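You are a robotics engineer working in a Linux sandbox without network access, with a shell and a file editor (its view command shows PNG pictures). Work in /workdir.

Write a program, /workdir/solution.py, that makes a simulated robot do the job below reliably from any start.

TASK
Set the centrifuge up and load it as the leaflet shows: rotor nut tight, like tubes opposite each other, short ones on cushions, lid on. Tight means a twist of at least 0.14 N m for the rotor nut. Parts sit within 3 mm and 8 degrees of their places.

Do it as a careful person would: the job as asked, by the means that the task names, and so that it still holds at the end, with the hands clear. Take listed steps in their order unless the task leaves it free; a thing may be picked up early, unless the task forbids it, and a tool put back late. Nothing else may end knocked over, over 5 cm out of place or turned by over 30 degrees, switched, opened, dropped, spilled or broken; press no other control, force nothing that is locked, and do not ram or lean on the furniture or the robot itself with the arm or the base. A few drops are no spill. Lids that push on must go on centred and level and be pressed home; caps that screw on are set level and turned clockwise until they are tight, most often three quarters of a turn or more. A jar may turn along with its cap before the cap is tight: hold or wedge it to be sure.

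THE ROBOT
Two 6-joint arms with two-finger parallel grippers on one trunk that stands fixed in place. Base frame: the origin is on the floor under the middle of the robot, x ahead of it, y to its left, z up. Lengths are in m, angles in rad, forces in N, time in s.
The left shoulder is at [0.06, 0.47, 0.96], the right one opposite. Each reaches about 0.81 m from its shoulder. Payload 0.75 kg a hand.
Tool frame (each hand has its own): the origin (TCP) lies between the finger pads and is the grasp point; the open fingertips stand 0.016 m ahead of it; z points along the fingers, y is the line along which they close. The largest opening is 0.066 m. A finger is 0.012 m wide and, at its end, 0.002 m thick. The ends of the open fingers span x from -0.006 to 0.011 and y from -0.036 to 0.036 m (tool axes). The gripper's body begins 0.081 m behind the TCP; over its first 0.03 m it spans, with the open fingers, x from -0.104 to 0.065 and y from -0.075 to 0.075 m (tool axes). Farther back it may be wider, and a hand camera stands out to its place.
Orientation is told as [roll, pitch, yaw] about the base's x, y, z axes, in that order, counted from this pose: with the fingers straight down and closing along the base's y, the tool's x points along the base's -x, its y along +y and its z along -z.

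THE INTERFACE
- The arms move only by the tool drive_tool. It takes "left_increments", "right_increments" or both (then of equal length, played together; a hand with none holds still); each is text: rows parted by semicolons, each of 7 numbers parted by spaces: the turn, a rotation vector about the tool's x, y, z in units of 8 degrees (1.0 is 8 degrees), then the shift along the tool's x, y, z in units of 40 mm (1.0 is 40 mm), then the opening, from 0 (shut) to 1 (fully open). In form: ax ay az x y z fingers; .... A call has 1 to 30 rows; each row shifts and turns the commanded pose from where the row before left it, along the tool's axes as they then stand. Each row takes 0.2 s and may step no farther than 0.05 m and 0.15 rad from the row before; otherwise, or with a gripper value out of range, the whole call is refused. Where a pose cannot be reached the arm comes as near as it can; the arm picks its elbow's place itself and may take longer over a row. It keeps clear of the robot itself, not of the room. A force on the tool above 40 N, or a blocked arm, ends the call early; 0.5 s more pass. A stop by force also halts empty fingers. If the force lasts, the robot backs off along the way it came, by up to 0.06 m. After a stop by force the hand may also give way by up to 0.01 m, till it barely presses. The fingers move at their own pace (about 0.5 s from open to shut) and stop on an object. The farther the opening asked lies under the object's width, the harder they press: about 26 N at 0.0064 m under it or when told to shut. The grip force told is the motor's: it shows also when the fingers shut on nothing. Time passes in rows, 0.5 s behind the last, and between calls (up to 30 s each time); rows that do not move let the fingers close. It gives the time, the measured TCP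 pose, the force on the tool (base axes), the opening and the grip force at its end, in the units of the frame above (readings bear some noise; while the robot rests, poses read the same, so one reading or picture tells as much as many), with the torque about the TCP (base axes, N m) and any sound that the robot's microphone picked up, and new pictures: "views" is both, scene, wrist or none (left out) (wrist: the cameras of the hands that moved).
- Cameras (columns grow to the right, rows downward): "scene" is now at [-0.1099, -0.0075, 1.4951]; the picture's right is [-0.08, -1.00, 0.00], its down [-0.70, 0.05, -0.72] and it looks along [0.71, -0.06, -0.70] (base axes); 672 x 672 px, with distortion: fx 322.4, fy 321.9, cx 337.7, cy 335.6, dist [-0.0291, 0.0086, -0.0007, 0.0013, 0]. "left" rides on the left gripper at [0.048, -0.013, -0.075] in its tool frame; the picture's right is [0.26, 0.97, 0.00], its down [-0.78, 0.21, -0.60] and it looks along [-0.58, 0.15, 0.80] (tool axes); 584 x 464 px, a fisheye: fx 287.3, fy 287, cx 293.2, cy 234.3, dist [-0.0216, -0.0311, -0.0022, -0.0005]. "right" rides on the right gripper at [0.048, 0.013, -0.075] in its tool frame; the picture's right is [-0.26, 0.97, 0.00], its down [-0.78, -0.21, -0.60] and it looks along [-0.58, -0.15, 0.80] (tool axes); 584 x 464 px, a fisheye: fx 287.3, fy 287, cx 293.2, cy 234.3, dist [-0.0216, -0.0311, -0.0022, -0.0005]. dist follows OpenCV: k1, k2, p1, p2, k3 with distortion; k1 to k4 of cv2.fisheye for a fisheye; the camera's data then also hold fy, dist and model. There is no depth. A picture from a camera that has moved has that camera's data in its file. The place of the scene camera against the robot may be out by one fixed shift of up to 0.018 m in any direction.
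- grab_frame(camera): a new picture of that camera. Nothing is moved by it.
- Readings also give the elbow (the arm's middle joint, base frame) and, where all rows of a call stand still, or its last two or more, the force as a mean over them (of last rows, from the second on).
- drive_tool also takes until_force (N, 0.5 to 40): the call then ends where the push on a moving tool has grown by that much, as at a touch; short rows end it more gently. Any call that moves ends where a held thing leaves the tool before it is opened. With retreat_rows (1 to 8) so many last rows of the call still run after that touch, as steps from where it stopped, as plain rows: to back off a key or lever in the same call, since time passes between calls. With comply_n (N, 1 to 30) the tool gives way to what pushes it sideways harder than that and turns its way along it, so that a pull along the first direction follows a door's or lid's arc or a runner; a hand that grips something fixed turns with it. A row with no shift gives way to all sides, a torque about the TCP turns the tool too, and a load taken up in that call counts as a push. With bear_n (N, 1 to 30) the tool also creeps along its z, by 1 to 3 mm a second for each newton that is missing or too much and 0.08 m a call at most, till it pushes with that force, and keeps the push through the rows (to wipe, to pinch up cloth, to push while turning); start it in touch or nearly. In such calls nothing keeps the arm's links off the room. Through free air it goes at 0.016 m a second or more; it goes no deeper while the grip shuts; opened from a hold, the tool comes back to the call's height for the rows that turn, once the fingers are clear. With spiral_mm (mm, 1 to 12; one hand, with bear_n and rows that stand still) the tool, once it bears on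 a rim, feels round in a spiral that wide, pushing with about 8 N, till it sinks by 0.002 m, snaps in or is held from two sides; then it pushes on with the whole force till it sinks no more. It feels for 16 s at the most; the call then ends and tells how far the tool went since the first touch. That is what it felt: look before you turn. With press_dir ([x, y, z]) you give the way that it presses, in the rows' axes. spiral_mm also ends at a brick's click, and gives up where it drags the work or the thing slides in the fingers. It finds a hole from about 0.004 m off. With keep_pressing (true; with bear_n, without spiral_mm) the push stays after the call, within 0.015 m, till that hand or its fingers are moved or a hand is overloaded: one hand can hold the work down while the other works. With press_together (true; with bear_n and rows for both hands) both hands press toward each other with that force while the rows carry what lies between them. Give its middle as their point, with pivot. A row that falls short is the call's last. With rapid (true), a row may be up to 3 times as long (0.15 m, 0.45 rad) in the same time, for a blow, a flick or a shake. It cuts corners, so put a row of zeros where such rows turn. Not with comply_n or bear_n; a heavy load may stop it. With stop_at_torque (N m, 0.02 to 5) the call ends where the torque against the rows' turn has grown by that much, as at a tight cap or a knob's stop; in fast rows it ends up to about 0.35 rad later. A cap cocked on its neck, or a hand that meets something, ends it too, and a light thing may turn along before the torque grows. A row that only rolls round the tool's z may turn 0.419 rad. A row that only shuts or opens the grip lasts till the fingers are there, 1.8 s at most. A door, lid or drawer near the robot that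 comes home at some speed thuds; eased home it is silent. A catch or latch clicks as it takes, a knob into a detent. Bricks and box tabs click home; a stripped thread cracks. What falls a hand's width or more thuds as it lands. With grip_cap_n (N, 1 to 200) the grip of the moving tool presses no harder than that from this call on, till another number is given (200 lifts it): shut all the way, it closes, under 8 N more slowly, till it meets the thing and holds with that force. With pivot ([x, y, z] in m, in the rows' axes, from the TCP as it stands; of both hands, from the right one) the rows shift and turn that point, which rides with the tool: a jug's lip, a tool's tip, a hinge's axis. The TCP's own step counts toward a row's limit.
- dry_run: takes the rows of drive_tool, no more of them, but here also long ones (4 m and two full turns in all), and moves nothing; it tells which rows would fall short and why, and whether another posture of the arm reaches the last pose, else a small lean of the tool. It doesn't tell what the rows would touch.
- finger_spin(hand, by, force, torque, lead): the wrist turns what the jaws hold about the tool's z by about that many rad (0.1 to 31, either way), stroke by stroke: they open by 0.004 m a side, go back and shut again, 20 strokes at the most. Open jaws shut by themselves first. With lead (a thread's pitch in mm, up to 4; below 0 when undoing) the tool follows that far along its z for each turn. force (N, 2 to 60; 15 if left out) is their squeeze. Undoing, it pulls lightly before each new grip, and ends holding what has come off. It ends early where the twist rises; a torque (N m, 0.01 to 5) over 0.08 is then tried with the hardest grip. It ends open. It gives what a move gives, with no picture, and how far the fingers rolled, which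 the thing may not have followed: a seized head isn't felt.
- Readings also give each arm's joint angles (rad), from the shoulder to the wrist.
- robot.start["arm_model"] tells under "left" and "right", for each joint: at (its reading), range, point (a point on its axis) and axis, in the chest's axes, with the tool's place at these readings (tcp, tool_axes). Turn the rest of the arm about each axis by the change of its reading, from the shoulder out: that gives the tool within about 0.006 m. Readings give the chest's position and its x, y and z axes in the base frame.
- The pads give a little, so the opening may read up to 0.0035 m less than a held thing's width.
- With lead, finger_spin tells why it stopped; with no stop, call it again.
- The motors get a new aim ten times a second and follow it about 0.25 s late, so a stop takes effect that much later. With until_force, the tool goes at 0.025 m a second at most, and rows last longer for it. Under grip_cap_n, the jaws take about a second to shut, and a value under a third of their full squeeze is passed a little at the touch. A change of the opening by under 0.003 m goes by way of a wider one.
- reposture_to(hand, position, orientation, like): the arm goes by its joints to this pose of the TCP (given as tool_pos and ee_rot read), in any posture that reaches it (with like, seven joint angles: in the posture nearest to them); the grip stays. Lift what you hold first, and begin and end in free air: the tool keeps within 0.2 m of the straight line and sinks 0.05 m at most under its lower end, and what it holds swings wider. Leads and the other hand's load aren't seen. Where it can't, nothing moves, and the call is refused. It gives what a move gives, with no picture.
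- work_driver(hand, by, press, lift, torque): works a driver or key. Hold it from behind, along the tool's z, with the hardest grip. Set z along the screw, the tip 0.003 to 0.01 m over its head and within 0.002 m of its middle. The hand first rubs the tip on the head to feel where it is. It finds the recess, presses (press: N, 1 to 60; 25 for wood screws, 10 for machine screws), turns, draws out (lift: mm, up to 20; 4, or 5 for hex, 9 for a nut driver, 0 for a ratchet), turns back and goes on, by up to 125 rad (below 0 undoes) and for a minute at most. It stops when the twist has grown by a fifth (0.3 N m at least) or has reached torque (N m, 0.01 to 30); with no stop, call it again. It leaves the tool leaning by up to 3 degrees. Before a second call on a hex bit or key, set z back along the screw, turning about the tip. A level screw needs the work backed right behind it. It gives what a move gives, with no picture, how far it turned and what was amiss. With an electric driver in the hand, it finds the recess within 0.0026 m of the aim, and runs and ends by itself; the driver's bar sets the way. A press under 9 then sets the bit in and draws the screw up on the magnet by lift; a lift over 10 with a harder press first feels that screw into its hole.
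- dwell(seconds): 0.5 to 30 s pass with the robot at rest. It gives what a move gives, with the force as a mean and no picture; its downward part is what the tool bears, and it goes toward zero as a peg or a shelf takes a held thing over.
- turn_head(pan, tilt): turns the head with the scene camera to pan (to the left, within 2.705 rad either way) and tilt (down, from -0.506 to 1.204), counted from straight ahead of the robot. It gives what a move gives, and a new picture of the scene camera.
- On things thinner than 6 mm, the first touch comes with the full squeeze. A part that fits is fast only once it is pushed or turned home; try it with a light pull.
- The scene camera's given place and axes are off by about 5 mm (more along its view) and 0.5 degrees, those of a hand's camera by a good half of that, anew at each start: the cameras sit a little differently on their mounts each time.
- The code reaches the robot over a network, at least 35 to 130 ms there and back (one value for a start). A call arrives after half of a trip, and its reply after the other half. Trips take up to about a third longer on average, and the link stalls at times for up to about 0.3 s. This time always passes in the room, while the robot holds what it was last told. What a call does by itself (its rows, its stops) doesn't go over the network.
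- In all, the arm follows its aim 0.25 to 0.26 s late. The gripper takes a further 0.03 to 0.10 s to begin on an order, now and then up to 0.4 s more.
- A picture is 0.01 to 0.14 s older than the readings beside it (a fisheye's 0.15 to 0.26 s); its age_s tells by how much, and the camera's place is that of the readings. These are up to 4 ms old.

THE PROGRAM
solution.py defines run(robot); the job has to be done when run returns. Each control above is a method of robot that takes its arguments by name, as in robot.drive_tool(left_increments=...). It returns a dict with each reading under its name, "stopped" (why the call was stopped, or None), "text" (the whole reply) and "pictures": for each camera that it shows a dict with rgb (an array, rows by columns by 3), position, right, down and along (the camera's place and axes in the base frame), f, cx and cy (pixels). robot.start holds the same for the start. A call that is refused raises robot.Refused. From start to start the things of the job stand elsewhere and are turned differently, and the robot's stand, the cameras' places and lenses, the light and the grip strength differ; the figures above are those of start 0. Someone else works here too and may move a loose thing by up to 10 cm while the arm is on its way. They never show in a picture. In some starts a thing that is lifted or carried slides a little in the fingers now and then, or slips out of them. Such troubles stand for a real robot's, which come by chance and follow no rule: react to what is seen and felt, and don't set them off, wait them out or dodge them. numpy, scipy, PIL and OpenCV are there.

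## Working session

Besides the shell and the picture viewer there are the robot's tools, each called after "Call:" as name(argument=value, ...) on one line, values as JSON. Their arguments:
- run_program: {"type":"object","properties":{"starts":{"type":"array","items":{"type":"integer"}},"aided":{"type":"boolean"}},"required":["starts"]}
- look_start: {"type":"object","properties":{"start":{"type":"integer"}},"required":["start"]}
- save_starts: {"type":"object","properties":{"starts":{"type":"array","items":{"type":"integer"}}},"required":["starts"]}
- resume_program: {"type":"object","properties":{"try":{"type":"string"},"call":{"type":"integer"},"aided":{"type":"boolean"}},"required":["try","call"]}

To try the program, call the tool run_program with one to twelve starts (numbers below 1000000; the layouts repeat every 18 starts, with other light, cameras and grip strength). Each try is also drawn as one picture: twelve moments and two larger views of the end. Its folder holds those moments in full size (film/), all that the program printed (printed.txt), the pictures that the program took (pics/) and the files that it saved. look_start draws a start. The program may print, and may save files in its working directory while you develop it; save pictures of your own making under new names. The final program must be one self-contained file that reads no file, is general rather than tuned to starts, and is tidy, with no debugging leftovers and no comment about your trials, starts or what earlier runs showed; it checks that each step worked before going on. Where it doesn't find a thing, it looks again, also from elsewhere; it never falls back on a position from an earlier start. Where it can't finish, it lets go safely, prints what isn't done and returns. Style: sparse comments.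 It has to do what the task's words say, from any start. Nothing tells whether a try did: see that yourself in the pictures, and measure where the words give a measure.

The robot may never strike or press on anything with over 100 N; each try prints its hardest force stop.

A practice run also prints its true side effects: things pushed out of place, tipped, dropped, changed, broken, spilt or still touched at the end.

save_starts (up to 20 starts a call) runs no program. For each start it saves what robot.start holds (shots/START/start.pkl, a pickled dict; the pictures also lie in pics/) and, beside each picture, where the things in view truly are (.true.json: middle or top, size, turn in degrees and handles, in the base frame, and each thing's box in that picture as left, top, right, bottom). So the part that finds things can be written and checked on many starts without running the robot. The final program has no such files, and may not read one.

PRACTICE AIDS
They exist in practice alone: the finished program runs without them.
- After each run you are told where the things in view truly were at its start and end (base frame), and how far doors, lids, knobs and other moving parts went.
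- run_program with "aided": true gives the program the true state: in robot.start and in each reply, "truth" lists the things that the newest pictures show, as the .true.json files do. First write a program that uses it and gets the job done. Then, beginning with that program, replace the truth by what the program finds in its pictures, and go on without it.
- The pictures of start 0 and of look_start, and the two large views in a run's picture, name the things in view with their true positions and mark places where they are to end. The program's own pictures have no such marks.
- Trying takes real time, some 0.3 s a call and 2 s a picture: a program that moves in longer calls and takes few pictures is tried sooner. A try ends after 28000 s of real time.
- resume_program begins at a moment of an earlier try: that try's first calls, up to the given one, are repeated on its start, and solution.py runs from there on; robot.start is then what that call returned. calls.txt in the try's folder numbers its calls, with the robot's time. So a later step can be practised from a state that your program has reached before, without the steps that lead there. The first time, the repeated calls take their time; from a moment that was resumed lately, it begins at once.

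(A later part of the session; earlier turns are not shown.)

Call:
run_program(starts=[212,213,214,215,216,217,218,219,220,221,222,223], aided=false)

```text
start 212: the program ran to its end; ended at 1128 s after 846 calls; force stops 0; side effects: none; picture: runs/039_start212/film.png
truly, at the start (base frame, m): centrifuge middle [0.422, -0.034, 0.794], turned -85.0 degrees; damper ring middle [0.487, 0.429, 0.745], turned 27.0 degrees; rotor middle [0.425, 0.279, 0.767], turned -88.0 degrees; tube sleeve middle [0.645, 0.221, 0.773], turned 41.0 degrees; yellow-capped tube middle [0.563, -0.255, 0.785], turned -90.0 degrees; tube sleeve middle [0.302, 0.253, 0.777], turned 20.0 degrees; purple-capped tube middle [0.563, -0.375, 0.785], turned -90.0 degrees; tube sleeve middle [0.319, 0.383, 0.773], turned -16.0 degrees; tube cushion middle [0.6, 0.314, 0.746], turned 94.0 degrees; short green-capped tube middle [0.671, -0.165, 0.771], turned 49.0 degrees; tube sleeve middle [0.617, 0.38, 0.773], turned -167.0 degrees; yellow-capped tube middle [0.563, -0.335, 0.785], turned -90.0 degrees; tube sleeve middle [0.312, 0.154, 0.777], turned -104.0 degrees; purple-capped tube middle [0.563, -0.295, 0.785], turned -90.0 degrees; tube sleeve middle [0.654, 0.16, 0.773], turned 112.0 degrees; tube cushion middle [0.274, 0.349, 0.754], turned 69.0 degrees
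truly, at the end (base frame, m): centrifuge middle [0.422, -0.034, 0.794], turned -85.0 degrees; rotor middle [0.447, -0.032, 0.815], turned 153.0 degrees; tube sleeve middle [0.393, -0.066, 0.806], turned 89.0 degrees; yellow-capped tube middle [0.399, -0.063, 0.815], turned -136.0 degrees; tube sleeve middle [0.444, 0.032, 0.806], turned -112.0 degrees; purple-capped tube middle [0.45, -0.089, 0.815], turned -11.0 degrees; tube sleeve middle [0.504, -0.061, 0.806], turned 8.0 degrees; short green-capped tube middle [0.494, -0.056, 0.824], turned 118.0 degrees; tube sleeve middle [0.45, -0.096, 0.806], turned 124.0 degrees; yellow-capped tube middle [0.495, -0.001, 0.815], turned -44.0 degrees; tube sleeve middle [0.39, -0.003, 0.806], turned -152.0 degrees; purple-capped tube middle [0.444, 0.025, 0.815], turned -150.0 degrees; tube sleeve middle [0.501, 0.002, 0.806], turned 56.0 degrees; short green-capped tube middle [0.401, -0.008, 0.824], turned 15.0 degrees; centrifuge lid middle [0.448, -0.031, 0.864], turned -33.0 degrees; rotor nut middle [0.447, -0.032, 0.841], turned -146.0 degrees
the lid does not sit right
The centrifuge is set up and loaded.

start 213: the program ran to its end; ended at 1504 s after 1093 calls; force stops 0; side effects: none; picture: runs/039_start213/film.png
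truly, at the start (base frame, m): centrifuge middle [0.435, -0.025, 0.794], turned -90.0 degrees; rotor middle [0.372, 0.443, 0.763], turned 87.0 degrees; tube sleeve middle [0.531, 0.208, 0.777], turned -44.0 degrees; yellow-capped tube middle [0.561, -0.251, 0.785], turned -94.0 degrees; tube sleeve middle [0.626, 0.262, 0.773], turned -144.0 degrees; purple-capped tube middle [0.553, -0.37, 0.785], turned -94.0 degrees; tube sleeve middle [0.704, 0.32, 0.773], turned -127.0 degrees; tube cushion middle [0.652, 0.351, 0.75], turned 92.0 degrees; short green-capped tube middle [0.642, -0.108, 0.771], turned -151.0 degrees; tube sleeve middle [0.627, 0.086, 0.773], turned 40.0 degrees; yellow-capped tube middle [0.556, -0.33, 0.785], turned -94.0 degrees; tube sleeve middle [0.485, 0.238, 0.777], turned -98.0 degrees; purple-capped tube middle [0.559, -0.291, 0.785], turned -94.0 degrees; tube sleeve middle [0.363, 0.145, 0.777], turned 69.0 degrees; tube cushion middle [0.311, 0.163, 0.754], turned 154.0 degrees; short green-capped tube middle [0.637, -0.349, 0.771], turned 9.0 degrees
truly, at the end (base frame, m): centrifuge middle [0.4, -0.028, 0.794], turned -89.0 degrees; rotor middle [0.425, -0.028, 0.815], turned 150.0 degrees; tube sleeve middle [0.369, 0.003, 0.806], turned -86.0 degrees; yellow-capped tube middle [0.375, 0.0, 0.815], turned -104.0 degrees; tube sleeve middle [0.425, -0.092, 0.806], turned 155.0 degrees; purple-capped tube middle [0.375, -0.057, 0.815], turned -138.0 degrees; tube sleeve middle [0.48, 0.004, 0.806], turned 155.0 degrees; short green-capped tube middle [0.425, -0.08, 0.824], turned -118.0 degrees; tube sleeve middle [0.48, -0.06, 0.806], turned -85.0 degrees; yellow-capped tube middle [0.475, -0.056, 0.815], turned 4.0 degrees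; tube sleeve middle [0.369, -0.06, 0.806], turned -127.0 degrees; purple-capped tube middle [0.474, 0.001, 0.815], turned 70.0 degrees; tube sleeve middle [0.424, 0.036, 0.806], turned 2.0 degrees; short green-capped tube middle [0.424, 0.024, 0.824], turned -28.0 degrees; centrifuge lid middle [0.426, -0.027, 0.864], turned 1.0 degrees; rotor nut middle [0.425, -0.028, 0.841], turned 52.0 degrees
the rotor is not where it was
the fingers missed the sleeve
the sleeve is not where it was
the sleeve is not where it was
the lid does not sit right
The centrifuge is set up and loaded.

start 214: the program ran to its end; ended at 1379 s after 947 calls; force stops 0; side effects: none; picture: runs/039_start214/film.png
truly, at the start (base frame, m): centrifuge middle [0.416, -0.026, 0.794], turned -90.0 degrees; rotor middle [0.433, 0.278, 0.767], turned -89.0 degrees; tube sleeve middle [0.611, 0.205, 0.773], turned 176.0 degrees; yellow-capped tube middle [0.556, -0.257, 0.785], turned -89.0 degrees; tube sleeve middle [0.435, 0.42, 0.773], turned 149.0 degrees; purple-capped tube middle [0.558, -0.377, 0.785], turned -89.0 degrees; tube sleeve middle [0.312, 0.278, 0.777], turned -172.0 degrees; tube cushion middle [0.514, 0.428, 0.75], turned -73.0 degrees; short green-capped tube middle [0.646, -0.02, 0.771], turned 173.0 degrees; tube sleeve middle [0.631, 0.404, 0.773], turned -80.0 degrees; yellow-capped tube middle [0.557, -0.337, 0.785], turned -89.0 degrees; tube sleeve middle [0.694, 0.337, 0.773], turned -54.0 degrees; purple-capped tube middle [0.557, -0.297, 0.785], turned -89.0 degrees; tube sleeve middle [0.629, 0.122, 0.773], turned 99.0 degrees; tube cushion middle [0.559, 0.458, 0.75], turned -168.0 degrees; short green-capped tube middle [0.602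, -0.194, 0.771], turned 132.0 degrees
truly, at the end (base frame, m): centrifuge middle [0.382, -0.038, 0.794], turned -92.0 degrees; rotor middle [0.407, -0.039, 0.815], turned 150.0 degrees; tube sleeve middle [0.462, -0.008, 0.806], turned 86.0 degrees; yellow-capped tube middle [0.406, -0.096, 0.815], turned -55.0 degrees; tube sleeve middle [0.352, -0.007, 0.806], turned -6.0 degrees; purple-capped tube middle [0.456, -0.068, 0.815], turned 5.0 degrees; tube sleeve middle [0.407, 0.025, 0.806], turned 66.0 degrees; short green-capped tube middle [0.452, -0.014, 0.824], turned -115.0 degrees; tube sleeve middle [0.462, -0.071, 0.806], turned -90.0 degrees; yellow-capped tube middle [0.407, 0.018, 0.815], turned -158.0 degrees; tube sleeve middle [0.351, -0.07, 0.806], turned -56.0 degrees; purple-capped tube middle [0.357, -0.01, 0.815], turned -87.0 degrees; tube sleeve middle [0.406, -0.103, 0.806], turned 66.0 degrees; short green-capped tube middle [0.361, -0.065, 0.824], turned 152.0 degrees; centrifuge lid middle [0.407, -0.038, 0.864], turned -147.0 degrees; rotor nut middle [0.407, -0.039, 0.841], turned 109.0 degrees
The centrifuge is set up and loaded.

start 215: the program ran to its end; ended at 1290 s after 893 calls; force stops 0; side effects: none; picture: runs/039_start215/film.png
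truly, at the start (base frame, m): centrifuge middle [0.417, 0.075, 0.794], turned -96.0 degrees; damper ring middle [0.594, 0.521, 0.745], turned 25.0 degrees; rotor middle [0.44, 0.385, 0.767], turned -90.0 degrees; tube sleeve middle [0.66, 0.289, 0.773], turned -49.0 degrees; yellow-capped tube middle [0.563, -0.155, 0.785], turned -90.0 degrees; tube sleeve middle [0.458, 0.552, 0.773], turned -35.0 degrees; purple-capped tube middle [0.563, -0.275, 0.785], turned -90.0 degrees; tube sleeve middle [0.389, 0.513, 0.773], turned -158.0 degrees; tube cushion middle [0.481, 0.281, 0.754], turned -105.0 degrees; short green-capped tube middle [0.645, 0.197, 0.771], turned 132.0 degrees; tube sleeve middle [0.637, 0.39, 0.773], turned 86.0 degrees; yellow-capped tube middle [0.563, -0.235, 0.785], turned -90.0 degrees; tube sleeve middle [0.325, 0.26, 0.777], turned -95.0 degrees; purple-capped tube middle [0.563, -0.195, 0.785], turned -90.0 degrees; tube sleeve middle [0.658, -0.009, 0.773], turned 109.0 degrees; tube cushion middle [0.259, 0.263, 0.75], turned -95.0 degrees
truly, at the end (base frame, m): centrifuge middle [0.376, 0.078, 0.794], turned -90.0 degrees; rotor middle [0.401, 0.078, 0.815], turned -151.0 degrees; tube sleeve middle [0.346, 0.11, 0.806], turned -88.0 degrees; yellow-capped tube middle [0.401, 0.02, 0.816], turned -16.0 degrees; tube sleeve middle [0.401, 0.013, 0.806], turned 11.0 degrees; purple-capped tube middle [0.451, 0.049, 0.816], turned -62.0 degrees; tube sleeve middle [0.457, 0.045, 0.806], turned -70.0 degrees; short green-capped tube middle [0.356, 0.052, 0.824], turned 133.0 degrees; tube sleeve middle [0.401, 0.142, 0.806], turned 24.0 degrees; yellow-capped tube middle [0.401, 0.135, 0.815], turned -63.0 degrees; tube sleeve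 middle [0.345, 0.046, 0.806], turned -57.0 degrees; purple-capped tube middle [0.352, 0.107, 0.815], turned -37.0 degrees; tube sleeve middle [0.457, 0.109, 0.806], turned 7.0 degrees; short green-capped tube middle [0.446, 0.103, 0.824], turned 108.0 degrees; centrifuge lid middle [0.403, 0.077, 0.864], turned 30.0 degrees; rotor nut middle [0.401, 0.078, 0.841], turned -73.0 degrees
the cushion is not where it was
The centrifuge is set up and loaded.

start 216: the program ran to its end; ended at 1090 s after 839 calls; force stops 0; side effects: none; picture: runs/039_start216/film.png
truly, at the start (base frame, m): centrifuge middle [0.469, -0.041, 0.794], turned 85.0 degrees; damper ring middle [0.692, 0.284, 0.745], turned 60.0 degrees; rotor middle [0.422, 0.291, 0.767], turned 90.0 degrees; tube sleeve middle [0.723, 0.424, 0.773], turned -112.0 degrees; yellow-capped tube middle [0.613, -0.255, 0.785], turned -90.0 degrees; tube sleeve middle [0.709, 0.127, 0.773], turned 128.0 degrees; purple-capped tube middle [0.613, -0.375, 0.785], turned -90.0 degrees; tube sleeve middle [0.606, 0.42, 0.773], turned 8.0 degrees; tube cushion middle [0.301, 0.335, 0.75], turned 108.0 degrees; short green-capped tube middle [0.72, -0.369, 0.771], turned 11.0 degrees; tube sleeve middle [0.656, 0.154, 0.773], turned -25.0 degrees; yellow-capped tube middle [0.613, -0.335, 0.785], turned -90.0 degrees; tube sleeve middle [0.517, 0.152, 0.777], turned 126.0 degrees; purple-capped tube middle [0.613, -0.295, 0.785], turned -90.0 degrees; tube sleeve middle [0.759, 0.324, 0.773], turned 33.0 degrees; tube cushion middle [0.405, 0.416, 0.75], turned 53.0 degrees
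truly, at the end (base frame, m): centrifuge middle [0.468, -0.042, 0.794], turned 85.0 degrees; rotor middle [0.443, -0.04, 0.815], turned -36.0 degrees; tube sleeve middle [0.385, -0.066, 0.806], turned -138.0 degrees; yellow-capped tube middle [0.396, -0.006, 0.815], turned -82.0 degrees; tube sleeve middle [0.391, -0.002, 0.806], turned 90.0 degrees; purple-capped tube middle [0.495, -0.016, 0.815], turned 78.0 degrees; tube sleeve middle [0.495, -0.077, 0.806], turned -17.0 degrees; short green-capped tube middle [0.437, -0.091, 0.824], turned 62.0 degrees; tube sleeve middle [0.501, -0.014, 0.806], turned -97.0 degrees; yellow-capped tube middle [0.489, -0.073, 0.815], turned 1.0 degrees; tube sleeve middle [0.436, -0.103, 0.806], turned 66.0 degrees; purple-capped tube middle [0.391, -0.063, 0.815], turned -16.0 degrees; tube sleeve middle [0.449, 0.024, 0.806], turned -13.0 degrees; short green-capped tube middle [0.448, 0.012, 0.824], turned 158.0 degrees; centrifuge lid middle [0.444, -0.039, 0.864], turned -58.0 degrees; rotor nut middle [0.443, -0.04, 0.841], turned -24.0 degrees
The centrifuge is set up and loaded.

start 217: the program ran to its end; ended at 1375 s after 917 calls; force stops 0; side effects: none; picture: runs/039_start217/film.png
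truly, at the start (base frame, m): centrifuge middle [0.425, -0.136, 0.794], turned -87.0 degrees; damper ring middle [0.645, 0.057, 0.745], turned 80.0 degrees; rotor middle [0.44, 0.185, 0.767], turned -90.0 degrees; tube sleeve middle [0.666, 0.324, 0.773], turned -13.0 degrees; yellow-capped tube middle [0.563, -0.355, 0.785], turned -90.0 degrees; tube sleeve middle [0.536, 0.338, 0.773], turned 75.0 degrees; purple-capped tube middle [0.563, -0.475, 0.785], turned -90.0 degrees; tube sleeve middle [0.675, 0.136, 0.773], turned 10.0 degrees; tube cushion middle [0.266, 0.247, 0.75], turned 43.0 degrees; short green-capped tube middle [0.624, -0.498, 0.771], turned -33.0 degrees; tube sleeve middle [0.666, 0.189, 0.773], turned 98.0 degrees; yellow-capped tube middle [0.563, -0.435, 0.785], turned -90.0 degrees; tube sleeve middle [0.435, 0.08, 0.777], turned 95.0 degrees; purple-capped tube middle [0.563, -0.395, 0.785], turned -90.0 degrees; tube sleeve middle [0.617, -0.035, 0.773], turned -37.0 degrees; tube cushion middle [0.291, 0.057, 0.754], turned 24.0 degrees
truly, at the end (base frame, m): centrifuge middle [0.385, -0.137, 0.794], turned -84.0 degrees; rotor middle [0.411, -0.135, 0.815], turned 156.0 degrees; tube sleeve middle [0.352, -0.109, 0.806], turned -84.0 degrees; yellow-capped tube middle [0.358, -0.112, 0.815], turned -82.0 degrees; tube sleeve middle [0.403, -0.071, 0.806], turned -27.0 degrees; purple-capped tube middle [0.365, -0.17, 0.815], turned -53.0 degrees; tube sleeve middle [0.462, -0.097, 0.806], turned -56.0 degrees; short green-capped tube middle [0.405, -0.083, 0.824], turned -72.0 degrees; tube sleeve middle [0.359, -0.173, 0.806], turned 83.0 degrees; yellow-capped tube middle [0.463, -0.158, 0.815], turned 23.0 degrees; tube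 sleeve middle [0.418, -0.198, 0.806], turned 108.0 degrees; purple-capped tube middle [0.457, -0.101, 0.815], turned 88.0 degrees; tube sleeve middle [0.469, -0.161, 0.806], turned 107.0 degrees; short green-capped tube middle [0.417, -0.187, 0.824], turned 167.0 degrees; centrifuge lid middle [0.412, -0.134, 0.864], turned -54.0 degrees; rotor nut middle [0.41, -0.135, 0.841], turned 150.0 degrees
The centrifuge is set up and loaded.

start 218: the program ran to its end; ended at 1209 s after 879 calls; force stops 0; side effects: none; picture: runs/039_start218/film.png
truly, at the start (base frame, m): centrifuge middle [0.435, 0.057, 0.794], turned -94.0 degrees; damper ring middle [0.619, 0.264, 0.745], turned 121.0 degrees; rotor middle [0.415, 0.384, 0.767], turned -90.0 degrees; tube sleeve middle [0.696, 0.525, 0.773], turned -141.0 degrees; yellow-capped tube middle [0.563, -0.155, 0.785], turned -90.0 degrees; tube sleeve middle [0.547, 0.354, 0.777], turned -121.0 degrees; purple-capped tube middle [0.563, -0.275, 0.785], turned -90.0 degrees; tube sleeve middle [0.609, 0.512, 0.773], turned -96.0 degrees; tube cushion middle [0.304, 0.31, 0.754], turned -64.0 degrees; short green-capped tube middle [0.74, -0.263, 0.771], turned -4.0 degrees; tube sleeve middle [0.647, 0.029, 0.773], turned 36.0 degrees; yellow-capped tube middle [0.563, -0.235, 0.785], turned -90.0 degrees; tube sleeve middle [0.382, 0.498, 0.773], turned 94.0 degrees; purple-capped tube middle [0.563, -0.195, 0.785], turned -90.0 degrees; tube sleeve middle [0.269, 0.369, 0.777], turned -142.0 degrees; tube cushion middle [0.594, 0.45, 0.75], turned 143.0 degrees
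truly, at the end (base frame, m): centrifuge middle [0.412, 0.06, 0.794], turned -92.0 degrees; rotor middle [0.437, 0.059, 0.815], turned -150.0 degrees; tube sleeve middle [0.437, 0.123, 0.806], turned 150.0 degrees; yellow-capped tube middle [0.438, 0.002, 0.815], turned -25.0 degrees; tube sleeve middle [0.492, 0.092, 0.806], turned 154.0 degrees; purple-capped tube middle [0.387, 0.088, 0.816], turned -107.0 degrees; tube sleeve middle [0.382, 0.027, 0.806], turned -125.0 degrees; short green-capped tube middle [0.392, 0.033, 0.824], turned 44.0 degrees; tube sleeve middle [0.438, -0.005, 0.806], turned 33.0 degrees; yellow-capped tube middle [0.437, 0.117, 0.815], turned -41.0 degrees; tube sleeve middle [0.493, 0.028, 0.806], turned -89.0 degrees; purple-capped tube middle [0.487, 0.031, 0.815], turned -44.0 degrees; tube sleeve middle [0.382, 0.091, 0.806], turned -72.0 degrees; short green-capped tube middle [0.482, 0.086, 0.824], turned 145.0 degrees; centrifuge lid middle [0.438, 0.059, 0.864], turned 29.0 degrees; rotor nut middle [0.437, 0.059, 0.841], turned 98.0 degrees
The centrifuge is set up and loaded.

start 219: the program ran to its end; ended at 1394 s after 1060 calls; force stops 0; side effects: none; picture: runs/039_start219/film.png
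truly, at the start (base frame, m): centrifuge middle [0.435, -0.13, 0.794], turned -90.0 degrees; damper ring middle [0.652, 0.079, 0.745], turned -50.0 degrees; rotor middle [0.44, 0.185, 0.767], turned -90.0 degrees; tube sleeve middle [0.608, 0.265, 0.773], turned -68.0 degrees; yellow-capped tube middle [0.557, -0.357, 0.785], turned -90.0 degrees; tube sleeve middle [0.372, 0.337, 0.773], turned 32.0 degrees; purple-capped tube middle [0.557, -0.477, 0.785], turned -90.0 degrees; tube sleeve middle [0.629, -0.139, 0.773], turned -74.0 degrees; tube cushion middle [0.342, 0.069, 0.754], turned 13.0 degrees; short green-capped tube middle [0.71, -0.414, 0.771], turned 99.0 degrees; tube sleeve middle [0.641, 0.002, 0.773], turned -75.0 degrees; yellow-capped tube middle [0.557, -0.437, 0.785], turned -90.0 degrees; tube sleeve middle [0.432, 0.018, 0.773], turned -46.0 degrees; purple-capped tube middle [0.557, -0.397, 0.785], turned -90.0 degrees; tube sleeve middle [0.663, 0.143, 0.773], turned -123.0 degrees; tube cushion middle [0.482, 0.323, 0.75], turned 71.0 degrees
truly, at the end (base frame, m): centrifuge middle [0.435, -0.129, 0.794], turned -90.0 degrees; rotor middle [0.46, -0.129, 0.815], turned 152.0 degrees; tube sleeve middle [0.457, -0.065, 0.806], turned -73.0 degrees; yellow-capped tube middle [0.411, -0.16, 0.815], turned -144.0 degrees; tube sleeve middle [0.403, -0.099, 0.806], turned 101.0 degrees; purple-capped tube middle [0.463, -0.186, 0.815], turned -40.0 degrees; tube sleeve middle [0.462, -0.193, 0.806], turned -29.0 degrees; short green-capped tube middle [0.414, -0.105, 0.824], turned 99.0 degrees; tube sleeve middle [0.406, -0.163, 0.806], turned -93.0 degrees; yellow-capped tube middle [0.508, -0.098, 0.815], turned 81.0 degrees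; tube sleeve middle [0.514, -0.095, 0.806], turned 53.0 degrees; purple-capped tube middle [0.457, -0.071, 0.815], turned -131.0 degrees; tube sleeve middle [0.516, -0.158, 0.806], turned -89.0 degrees; short green-capped tube middle [0.506, -0.153, 0.824], turned -121.0 degrees; centrifuge lid middle [0.461, -0.128, 0.864], turned -75.0 degrees; rotor nut middle [0.46, -0.129, 0.841], turned -59.0 degrees
the left arm was stopped on its way
the fingers missed the sleeve
The centrifuge is set up and loaded.

start 220: the program ran to its end; ended at 1087 s after 787 calls; force stops 0; side effects: none; picture: runs/039_start220/film.png
truly, at the start (base frame, m): centrifuge middle [0.415, 0.069, 0.794], turned -87.0 degrees; damper ring middle [0.4, 0.561, 0.745], turned -174.0 degrees; rotor middle [0.449, 0.376, 0.767], turned 175.0 degrees; tube sleeve middle [0.653, 0.302, 0.773], turned 148.0 degrees; yellow-capped tube middle [0.563, -0.148, 0.785], turned -89.0 degrees; tube sleeve middle [0.763, 0.432, 0.773], turned -41.0 degrees; purple-capped tube middle [0.565, -0.268, 0.785], turned -89.0 degrees; tube sleeve middle [0.639, 0.18, 0.773], turned -163.0 degrees; tube cushion middle [0.293, 0.425, 0.754], turned 20.0 degrees; short green-capped tube middle [0.627, -0.286, 0.771], turned 33.0 degrees; tube sleeve middle [0.651, -0.016, 0.773], turned 33.0 degrees; yellow-capped tube middle [0.564, -0.228, 0.785], turned -89.0 degrees; tube sleeve middle [0.269, 0.373, 0.773], turned -163.0 degrees; purple-capped tube middle [0.563, -0.188, 0.785], turned -89.0 degrees; tube sleeve middle [0.661, 0.356, 0.773], turned 130.0 degrees; tube cushion middle [0.469, 0.22, 0.75], turned -77.0 degrees
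truly, at the end (base frame, m): centrifuge middle [0.415, 0.069, 0.794], turned -86.0 degrees; rotor middle [0.44, 0.07, 0.815], turned 155.0 degrees; tube sleeve middle [0.388, 0.033, 0.806], turned 153.0 degrees; yellow-capped tube middle [0.434, 0.127, 0.815], turned -35.0 degrees; tube sleeve middle [0.381, 0.097, 0.806], turned -76.0 degrees; purple-capped tube middle [0.492, 0.047, 0.815], turned -52.0 degrees; tube sleeve middle [0.433, 0.134, 0.806], turned -177.0 degrees; short green-capped tube middle [0.482, 0.101, 0.824], turned 90.0 degrees; tube sleeve middle [0.445, 0.007, 0.806], turned 44.0 degrees; yellow-capped tube middle [0.445, 0.013, 0.815], turned -137.0 degrees; tube sleeve middle [0.498, 0.044, 0.806], turned 136.0 degrees; purple-capped tube middle [0.387, 0.094, 0.815], turned -137.0 degrees; tube sleeve middle [0.491, 0.108, 0.806], turned 50.0 degrees; short green-capped tube middle [0.397, 0.04, 0.824], turned -90.0 degrees; centrifuge lid middle [0.441, 0.071, 0.864], turned 36.0 degrees; rotor nut middle [0.439, 0.07, 0.841], turned -50.0 degrees
The centrifuge is set up and loaded.

start 221: the program ran to its end; ended at 1183 s after 862 calls; force stops 0; side effects: none; picture: runs/039_start221/film.png
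truly, at the start (base frame, m): centrifuge middle [0.423, -0.047, 0.794], turned -87.0 degrees; damper ring middle [0.66, 0.316, 0.745], turned -91.0 degrees; rotor middle [0.387, 0.403, 0.765], turned -29.0 degrees; tube sleeve middle [0.424, 0.187, 0.777], turned -139.0 degrees; yellow-capped tube middle [0.563, -0.255, 0.785], turned -90.0 degrees; tube sleeve middle [0.682, 0.45, 0.773], turned 142.0 degrees; purple-capped tube middle [0.563, -0.375, 0.785], turned -90.0 degrees; tube sleeve middle [0.268, 0.255, 0.773], turned 107.0 degrees; tube cushion middle [0.55, 0.395, 0.75], turned -23.0 degrees; short green-capped tube middle [0.718, -0.274, 0.771], turned 65.0 degrees; tube sleeve middle [0.607, 0.328, 0.773], turned -42.0 degrees; yellow-capped tube middle [0.563, -0.335, 0.785], turned -90.0 degrees; tube sleeve middle [0.635, 0.205, 0.773], turned 32.0 degrees; purple-capped tube middle [0.563, -0.295, 0.785], turned -90.0 degrees; tube sleeve middle [0.622, -0.063, 0.773], turned -21.0 degrees; tube cushion middle [0.52, 0.176, 0.754], turned 75.0 degrees
truly, at the end (base frame, m): centrifuge middle [0.405, -0.047, 0.794], turned -87.0 degrees; rotor middle [0.43, -0.046, 0.815], turned 152.0 degrees; tube sleeve middle [0.427, 0.018, 0.806], turned -66.0 degrees; yellow-capped tube middle [0.379, -0.019, 0.815], turned -99.0 degrees; tube sleeve middle [0.484, -0.012, 0.806], turned 41.0 degrees; purple-capped tube middle [0.478, -0.015, 0.815], turned 82.0 degrees; tube sleeve middle [0.486, -0.076, 0.806], turned 168.0 degrees; short green-capped tube middle [0.431, -0.098, 0.824], turned 114.0 degrees; tube sleeve middle [0.432, -0.11, 0.806], turned -108.0 degrees; yellow-capped tube middle [0.481, -0.073, 0.815], turned 6.0 degrees; tube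 sleeve middle [0.376, -0.08, 0.806], turned 8.0 degrees; purple-capped tube middle [0.381, -0.077, 0.815], turned 0.0 degrees; tube sleeve middle [0.373, -0.016, 0.806], turned -86.0 degrees; short green-capped tube middle [0.428, 0.006, 0.824], turned 13.0 degrees; centrifuge lid middle [0.43, -0.045, 0.864], turned -71.0 degrees; rotor nut middle [0.43, -0.046, 0.841], turned 90.0 degrees
The centrifuge is set up and loaded.

start 222: the program ran to its end; ended at 1024 s after 778 calls; force stops 0; side effects: none; picture: runs/039_start222/film.png
truly, at the start (base frame, m): centrifuge middle [0.407, 0.07, 0.794], turned -89.0 degrees; damper ring middle [0.617, 0.248, 0.745], turned 155.0 degrees; rotor middle [0.443, 0.407, 0.767], turned -173.0 degrees; tube sleeve middle [0.6, 0.521, 0.773], turned -1.0 degrees; yellow-capped tube middle [0.569, -0.154, 0.785], turned -94.0 degrees; tube sleeve middle [0.627, 0.178, 0.773], turned -138.0 degrees; purple-capped tube middle [0.561, -0.274, 0.785], turned -94.0 degrees; tube sleeve middle [0.327, 0.465, 0.777], turned 172.0 degrees; tube cushion middle [0.315, 0.264, 0.754], turned 110.0 degrees; short green-capped tube middle [0.504, -0.401, 0.771], turned -90.0 degrees; tube sleeve middle [0.27, 0.366, 0.773], turned 76.0 degrees; yellow-capped tube middle [0.564, -0.234, 0.785], turned -94.0 degrees; tube sleeve middle [0.267, 0.309, 0.773], turned 91.0 degrees; purple-capped tube middle [0.567, -0.194, 0.785], turned -94.0 degrees; tube sleeve middle [0.643, 0.359, 0.773], turned -51.0 degrees; tube cushion middle [0.437, 0.551, 0.75], turned 106.0 degrees
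truly, at the end (base frame, m): centrifuge middle [0.407, 0.07, 0.794], turned -89.0 degrees; rotor middle [0.432, 0.07, 0.815], turned 150.0 degrees; tube sleeve middle [0.487, 0.102, 0.806], turned -125.0 degrees; yellow-capped tube middle [0.433, 0.012, 0.815], turned -114.0 degrees; tube sleeve middle [0.377, 0.101, 0.806], turned -151.0 degrees; purple-capped tube middle [0.382, 0.098, 0.815], turned -16.0 degrees; tube sleeve middle [0.433, 0.006, 0.806], turned 138.0 degrees; short green-capped tube middle [0.477, 0.096, 0.824], turned -47.0 degrees; tube sleeve middle [0.377, 0.037, 0.806], turned -27.0 degrees; yellow-capped tube middle [0.432, 0.127, 0.815], turned -56.0 degrees; tube sleeve middle [0.488, 0.039, 0.806], turned -124.0 degrees; purple-capped tube middle [0.482, 0.042, 0.815], turned 2.0 degrees; tube sleeve middle [0.432, 0.134, 0.806], turned -115.0 degrees; short green-capped tube middle [0.388, 0.043, 0.824], turned -89.0 degrees; centrifuge lid middle [0.433, 0.071, 0.864], turned 26.0 degrees; rotor nut middle [0.432, 0.07, 0.841], turned 118.0 degrees
The centrifuge is set up and loaded.

start 223: the program ran to its end; ended at 1045 s after 674 calls; force stops 0; side effects: none; picture: runs/039_start223/film.png
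truly, at the start (base frame, m): centrifuge middle [0.418, 0.011, 0.794], turned -92.0 degrees; damper ring middle [0.258, 0.35, 0.745], turned 110.0 degrees; rotor middle [0.44, 0.335, 0.767], turned -90.0 degrees; tube sleeve middle [0.338, 0.477, 0.773], turned -174.0 degrees; yellow-capped tube middle [0.563, -0.205, 0.785], turned -90.0 degrees; tube sleeve middle [0.672, 0.315, 0.773], turned 0.0 degrees; purple-capped tube middle [0.563, -0.325, 0.785], turned -90.0 degrees; tube sleeve middle [0.616, 0.045, 0.773], turned -65.0 degrees; tube cushion middle [0.633, 0.296, 0.75], turned -47.0 degrees; short green-capped tube middle [0.657, -0.074, 0.771], turned -44.0 degrees; tube sleeve middle [0.604, 0.416, 0.773], turned 31.0 degrees; yellow-capped tube middle [0.563, -0.285, 0.785], turned -90.0 degrees; tube sleeve middle [0.417, 0.215, 0.777], turned -115.0 degrees; purple-capped tube middle [0.563, -0.245, 0.785], turned -90.0 degrees; tube sleeve middle [0.563, 0.205, 0.777], turned -90.0 degrees; tube cushion middle [0.647, 0.378, 0.75], turned 141.0 degrees
truly, at the end (base frame, m): centrifuge middle [0.403, 0.012, 0.794], turned -92.0 degrees; rotor middle [0.428, 0.011, 0.815], turned 151.0 degrees; tube sleeve middle [0.427, 0.075, 0.806], turned 32.0 degrees; yellow-capped tube middle [0.563, -0.205, 0.785], turned -90.0 degrees; tube sleeve middle [0.373, -0.022, 0.806], turned 6.0 degrees; purple-capped tube middle [0.563, -0.325, 0.785], turned -90.0 degrees; tube sleeve middle [0.372, 0.042, 0.806], turned -49.0 degrees; short green-capped tube middle [0.657, -0.074, 0.771], turned -44.0 degrees; tube sleeve middle [0.429, -0.053, 0.806], turned 74.0 degrees; yellow-capped tube middle [0.563, -0.285, 0.785], turned -90.0 degrees; tube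 sleeve middle [0.484, -0.02, 0.806], turned -117.0 degrees; purple-capped tube middle [0.563, -0.245, 0.785], turned -90.0 degrees; tube sleeve middle [0.483, 0.044, 0.806], turned -173.0 degrees; short green-capped tube middle [0.667, -0.285, 0.771], turned -65.0 degrees; centrifuge lid middle [0.415, -0.265, 0.774], turned -90.0 degrees; rotor nut middle [0.428, 0.011, 0.841], turned 175.0 degrees
the cushion has not gone down its sleeve
the cushion is not where it was
the cushion is not where it was
the fingers missed the cushion
the cushion is not where it was
Stopped: the cushion was not found
Not done: cushions, tubes, lid, centrifuge back in its place
```

View /workdir/runs/039_start223/film.png

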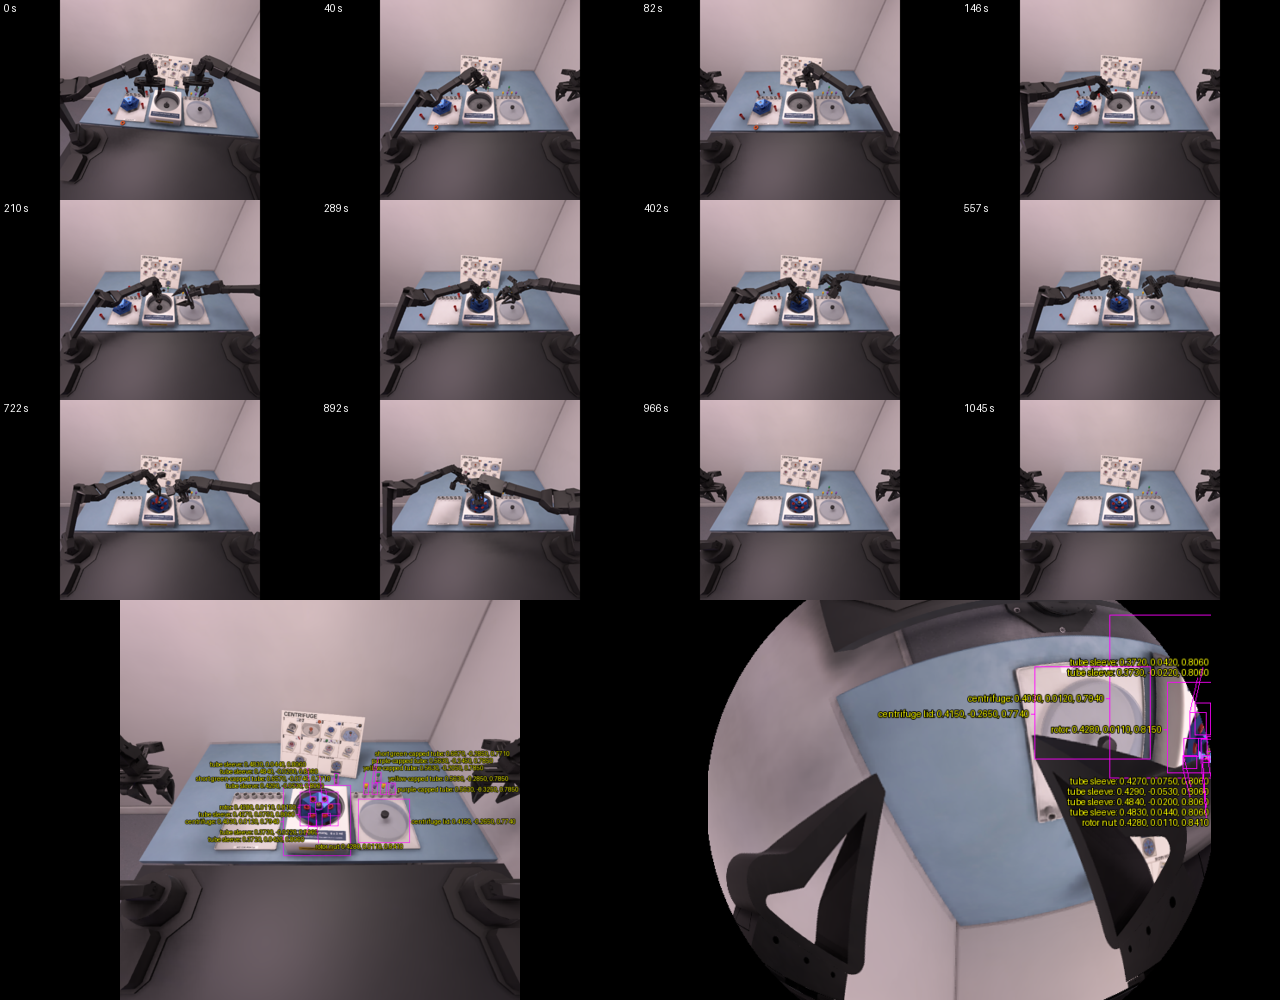

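```bash
cd /workdir; cat dev/pp.py; ls runs/039_start223/pics | grep png | tr '\n' ' ' | tail -c 2500; echo; sed -n 480,680p runs/039_start223/calls.txt | cut -c1-110 | awk '{printf "%s %s %s %s %s | ", $1,$2,$3,$4,$5} END {print ""}' | head -c 9000
```

```text
# pp.py RUN n... : pictures of a run's pics folder, tiled
import sys, glob, cv2, numpy as np, os
run = glob.glob('/workdir/runs/' + sys.argv[1] + '*')[0]; ims = []
sc = float(os.environ.get('S', 0.8)); cols = int(os.environ.get('COLS', 3))
for n in sys.argv[2:]:
    for f in sorted(glob.glob(run + '/pics/%03d_*.png' % int(n))):
        im = cv2.imread(f); im = (255 * (im / 255.) ** (1 / 1.3)).astype(np.uint8)
        if 'scene' not in f: im = im[::-1, ::-1]
        im = cv2.resize(im, None, fx=sc, fy=sc, interpolation=cv2.INTER_CUBIC)
        cv2.putText(im, os.path.basename(f)[:-4], (4, 16), 0, 0.55, (0, 255, 255), 1); ims.append(im)
H = max(i.shape[0] for i in ims); W = max(i.shape[1] for i in ims)
ims = [cv2.copyMakeBorder(i, 0, H - i.shape[0], 0, W - i.shape[1], 0) for i in ims]
while len(ims) % cols: ims.append(np.zeros_like(ims[0]))
cv2.imwrite(os.environ.get('OUT', '/workdir/v/a.png'), np.vstack([np.hstack(ims[i:i + cols]) for i in range(0, len(ims), cols)]))
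000_left.png 000_right.png 000_scene.png 002_left.png 004_right.png 005_scene.png 007_left.png 010_left.png 015_left.png 018_left.png 022_left.png 025_left.png 029_right.png 033_right.png 039_right.png 042_right.png 046_right.png 049_right.png 051_right.png 054_right.png 056_right.png 058_right.png 061_right.png 065_left.png 067_left.png 069_left.png 072_left.png 074_left.png 108_left.png 111_left.png 113_left.png 123_left.png 124_right.png 148_left.png 149_right.png 153_left.png 154_right.png 156_left.png 159_left.png 169_left.png 170_right.png 184_left.png 185_right.png 190_left.png 191_right.png 193_left.png 195_left.png 206_left.png 207_right.png 219_left.png 220_right.png 224_left.png 225_right.png 230_left.png 231_right.png 343_left.png 344_right.png 346_left.png 349_left.png 357_left.png 359_left.png 360_right.png 376_left.png 377_right.png 379_left.png 381_left.png 388_left.png 390_left.png 391_right.png 407_left.png 408_right.png 410_left.png 412_left.png 420_left.png 422_left.png 423_right.png 439_left.png 440_right.png 442_left.png 444_left.png 451_left.png 453_left.png 454_right.png 470_left.png 471_right.png 473_left.png 475_left.png 484_left.png 487_left.png 488_right.png 503_left.png 504_right.png 506_left.png 508_left.png 520_left.png 522_left.png 523_right.png 536_left.png 537_right.png 539_left.png 541_left.png 549_left.png 552_left.png 553_right.png 569_left.png 570_right.png 574_left.png 575_right.png 577_left.png 579_left.png 589_left.png 591_left.png 592_right.png 603_left.png 604_right.png 608_left.png 609_right.png 611_left.png 614_left.png 617_right.png 619_right.png 623_left.png 625_left.png 627_left.png 637_right.png 639_right.png 641_right.png 643_left.png 645_left.png 647_left.png 649_left.png 651_left.png 654_left.png 657_left.png 659_left.png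 661_left.png 663_left.png 665_left.png 667_left.png 669_left.png 671_left.png 673_left.png 675_left.png 677_left.png 680_scene.png 682_right.png 684_right.png 686_right.png 688_right.png 690_right.png 692_right.png 694_scene.png 696_left.png 698_left.png 700_left.png 702_left.png 704_left.png 706_left.png 708_left.png 710_scene.png 712_right.png 714_right.png 716_right.png 718_right.png 720_right.png 722_right.png 724_scene.png 726_left.png 
480 728.0 s reposture_to  | 481 728.9 s reposture_to  | 482 729.7 s reposture_to  | 483 730.5 s reposture_to  | 484 731.4 s reposture_to  | 485 732.2 s reposture_to  | 486 733.4 s drive_tool  | 487 735.4 s drive_tool  | 488 735.5 s grab_frame  | 489 735.5 s grab_frame  | 490 740.7 s drive_tool  | 491 740.8 s grab_frame  | 492 743.1 s drive_tool  | 493 743.2 s grab_frame  | 494 744.1 s reposture_to  | 495 744.9 s reposture_to  | 496 745.7 s reposture_to  | 497 746.9 s drive_tool  | 498 749.5 s drive_tool  | 499 753.0 s drive_tool  | 500 758.8 s drive_tool  | 501 758.9 s grab_frame  | 502 760.1 s drive_tool  | 503 760.2 s grab_frame  | 504 760.3 s grab_frame  | 505 761.4 s reposture_to  | 506 762.2 s reposture_to  | 507 763.0 s reposture_to  | 508 763.8 s reposture_to  | 509 764.6 s reposture_to  | 510 765.4 s reposture_to  | 511 766.2 s reposture_to  | 512 767.1 s reposture_to  | 513 768.0 s reposture_to  | 514 768.9 s reposture_to  | 515 769.7 s reposture_to  | 516 770.5 s reposture_to  | 517 771.5 s reposture_to  | 518 772.3 s reposture_to  | 519 773.1 s reposture_to  | 520 773.2 s grab_frame  | 521 773.3 s grab_frame  | 522 774.2 s reposture_to  | 523 775.8 s drive_tool  | 524 777.9 s drive_tool  | 525 778.0 s grab_frame  | 526 778.1 s grab_frame  | 527 782.7 s drive_tool  | 528 782.8 s grab_frame  | 529 785.4 s drive_tool  | 530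 785.4 s grab_frame  | 531 786.3 s reposture_to  | 532 787.1 s reposture_to  | 533 787.9 s reposture_to  | 534 788.7 s reposture_to  | 535 789.9 s drive_tool  | 536 792.5 s drive_tool  | 537 796.4 s drive_tool  | 538 800.6 s drive_tool  | 539 800.7 s grab_frame  | 540 801.9 s drive_tool  | 541 802.0 s grab_frame  | 542 802.0 s grab_frame  | 543 803.2 s reposture_to  | 544 804.1 s reposture_to  | 545 804.9 s reposture_to  | 546 805.7 s reposture_to  | 547 806.5 s reposture_to  | 548 807.4 s reposture_to  | 549 808.2 s reposture_to  | 550 809.0 s reposture_to  | 551 809.8 s reposture_to  | 552 810.6 s reposture_to  | 553 810.7 s grab_frame  | 554 810.8 s grab_frame  | 555 811.7 s reposture_to  | 556 812.9 s drive_tool  | 557 814.3 s drive_tool  | 558 814.4 s grab_frame  | 559 814.5 s grab_frame  | 560 817.5 s drive_tool  | 561 817.5 s grab_frame  | 562 821.4 s drive_tool  | 563 824.4 s drive_tool  | 564 824.5 s grab_frame  | 565 828.7 s drive_tool  | 566 832.3 s drive_tool  | 567 832.4 s grab_frame  | 568 835.4 s drive_tool  | 569 835.5 s grab_frame  | 570 841.5 s drive_tool  | 571 845.5 s drive_tool  | 572 845.6 s grab_frame  | 573 849.3 s drive_tool  | 574 849.4 s grab_frame  | 575 852.6 s drive_tool  | 576 852.7 s grab_frame  | 577 853.6 s reposture_to  | 578 854.4 s reposture_to  | 579 855.2 s reposture_to  | 580 856.0 s reposture_to  | 581 857.2 s drive_tool  | 582 858.2 s drive_tool  | 583 859.6 s drive_tool  | 584 864.4 s drive_tool  | 585 868.0 s drive_tool  | 586 868.1 s grab_frame  | 587 871.1 s drive_tool  | 588 871.2 s grab_frame  | 589 874.5 s drive_tool  | 590 874.6 s grab_frame  | 591 879.4 s drive_tool  | 592 879.4 s grab_frame  | 593 881.6 s drive_tool  | 594 881.7 s grab_frame  | 595 883.9 s drive_tool  | 596 884.0 s grab_frame  | 597 886.6 s drive_tool  |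 598 886.7 s grab_frame  | 599 889.1 s drive_tool  | 600 889.2 s grab_frame  | 601 891.8 s drive_tool  | 602 891.9 s grab_frame  | 603 898.3 s drive_tool  | 604 904.5 s drive_tool  | 605 904.6 s grab_frame  | 606 907.0 s drive_tool  | 607 907.1 s grab_frame  | 608 911.5 s drive_tool  | 609 911.6 s grab_frame  | 610 914.7 s drive_tool  | 611 914.8 s grab_frame  | 612 921.4 s drive_tool  | 613 921.5 s grab_frame  | 614 925.5 s drive_tool  | 615 925.6 s grab_frame  | 616 928.2 s drive_tool  | 617 928.3 s grab_frame  | 618 930.5 s drive_tool  | 619 930.6 s grab_frame  | 620 933.0 s drive_tool  | 621 933.1 s grab_frame  | 622 935.1 s drive_tool  | 623 935.2 s grab_frame  | 624 937.6 s drive_tool  | 625 938.0 s grab_frame  | 626 944.4 s drive_tool  | 627 944.5 s grab_frame  | 628 949.4 s drive_tool  | 629 949.5 s grab_frame  | 630 951.7 s drive_tool  | 631 951.7 s grab_frame  | 632 953.8 s drive_tool  | 633 953.8 s grab_frame  | 634 956.4 s drive_tool  | 635 956.5 s grab_frame  | 636 958.7 s drive_tool  | 637 958.8 s grab_frame  | 638 961.0 s drive_tool  | 639 961.1 s grab_frame  | 640 966.2 s drive_tool  | 641 966.3 s grab_frame  | 642 970.7 s drive_tool  | 643 970.7 s grab_frame  | 644 979.2 s drive_tool  | 645 979.3 s grab_frame  | 646 982.1 s drive_tool  | 647 982.2 s grab_frame  | 648 984.4 s drive_tool  | 649 984.5 s grab_frame  | 650 990.5 s drive_tool  | 651 990.6 s grab_frame  | 652 992.8 s drive_tool  | 653 992.9 s grab_frame  | 654 996.3 s drive_tool  | 655 996.4 s grab_frame  | 656 1002.5 s drive_tool  | 657 1002.6 s grab_frame  | 658 1008.1 s drive_tool  | 659 1008.2 s grab_frame  | 660 1010.6 s drive_tool  | 661 1010.7 s grab_frame  | 662 1014.7 s drive_tool  | 663 1014.8 s grab_frame  | 664 1017.2 s drive_tool  | 665 1017.3 s grab_frame  | 666 1021.1 s drive_tool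  | 667 1021.2 s grab_frame  | 668 1023.6 s drive_tool  | 669 1023.7 s grab_frame  | 670 1029.9 s drive_tool  | 671 1030.0 s grab_frame  | 672 1035.8 s drive_tool  | 673 1035.9 s grab_frame  | 674 1045.2 s drive_tool  | 
```

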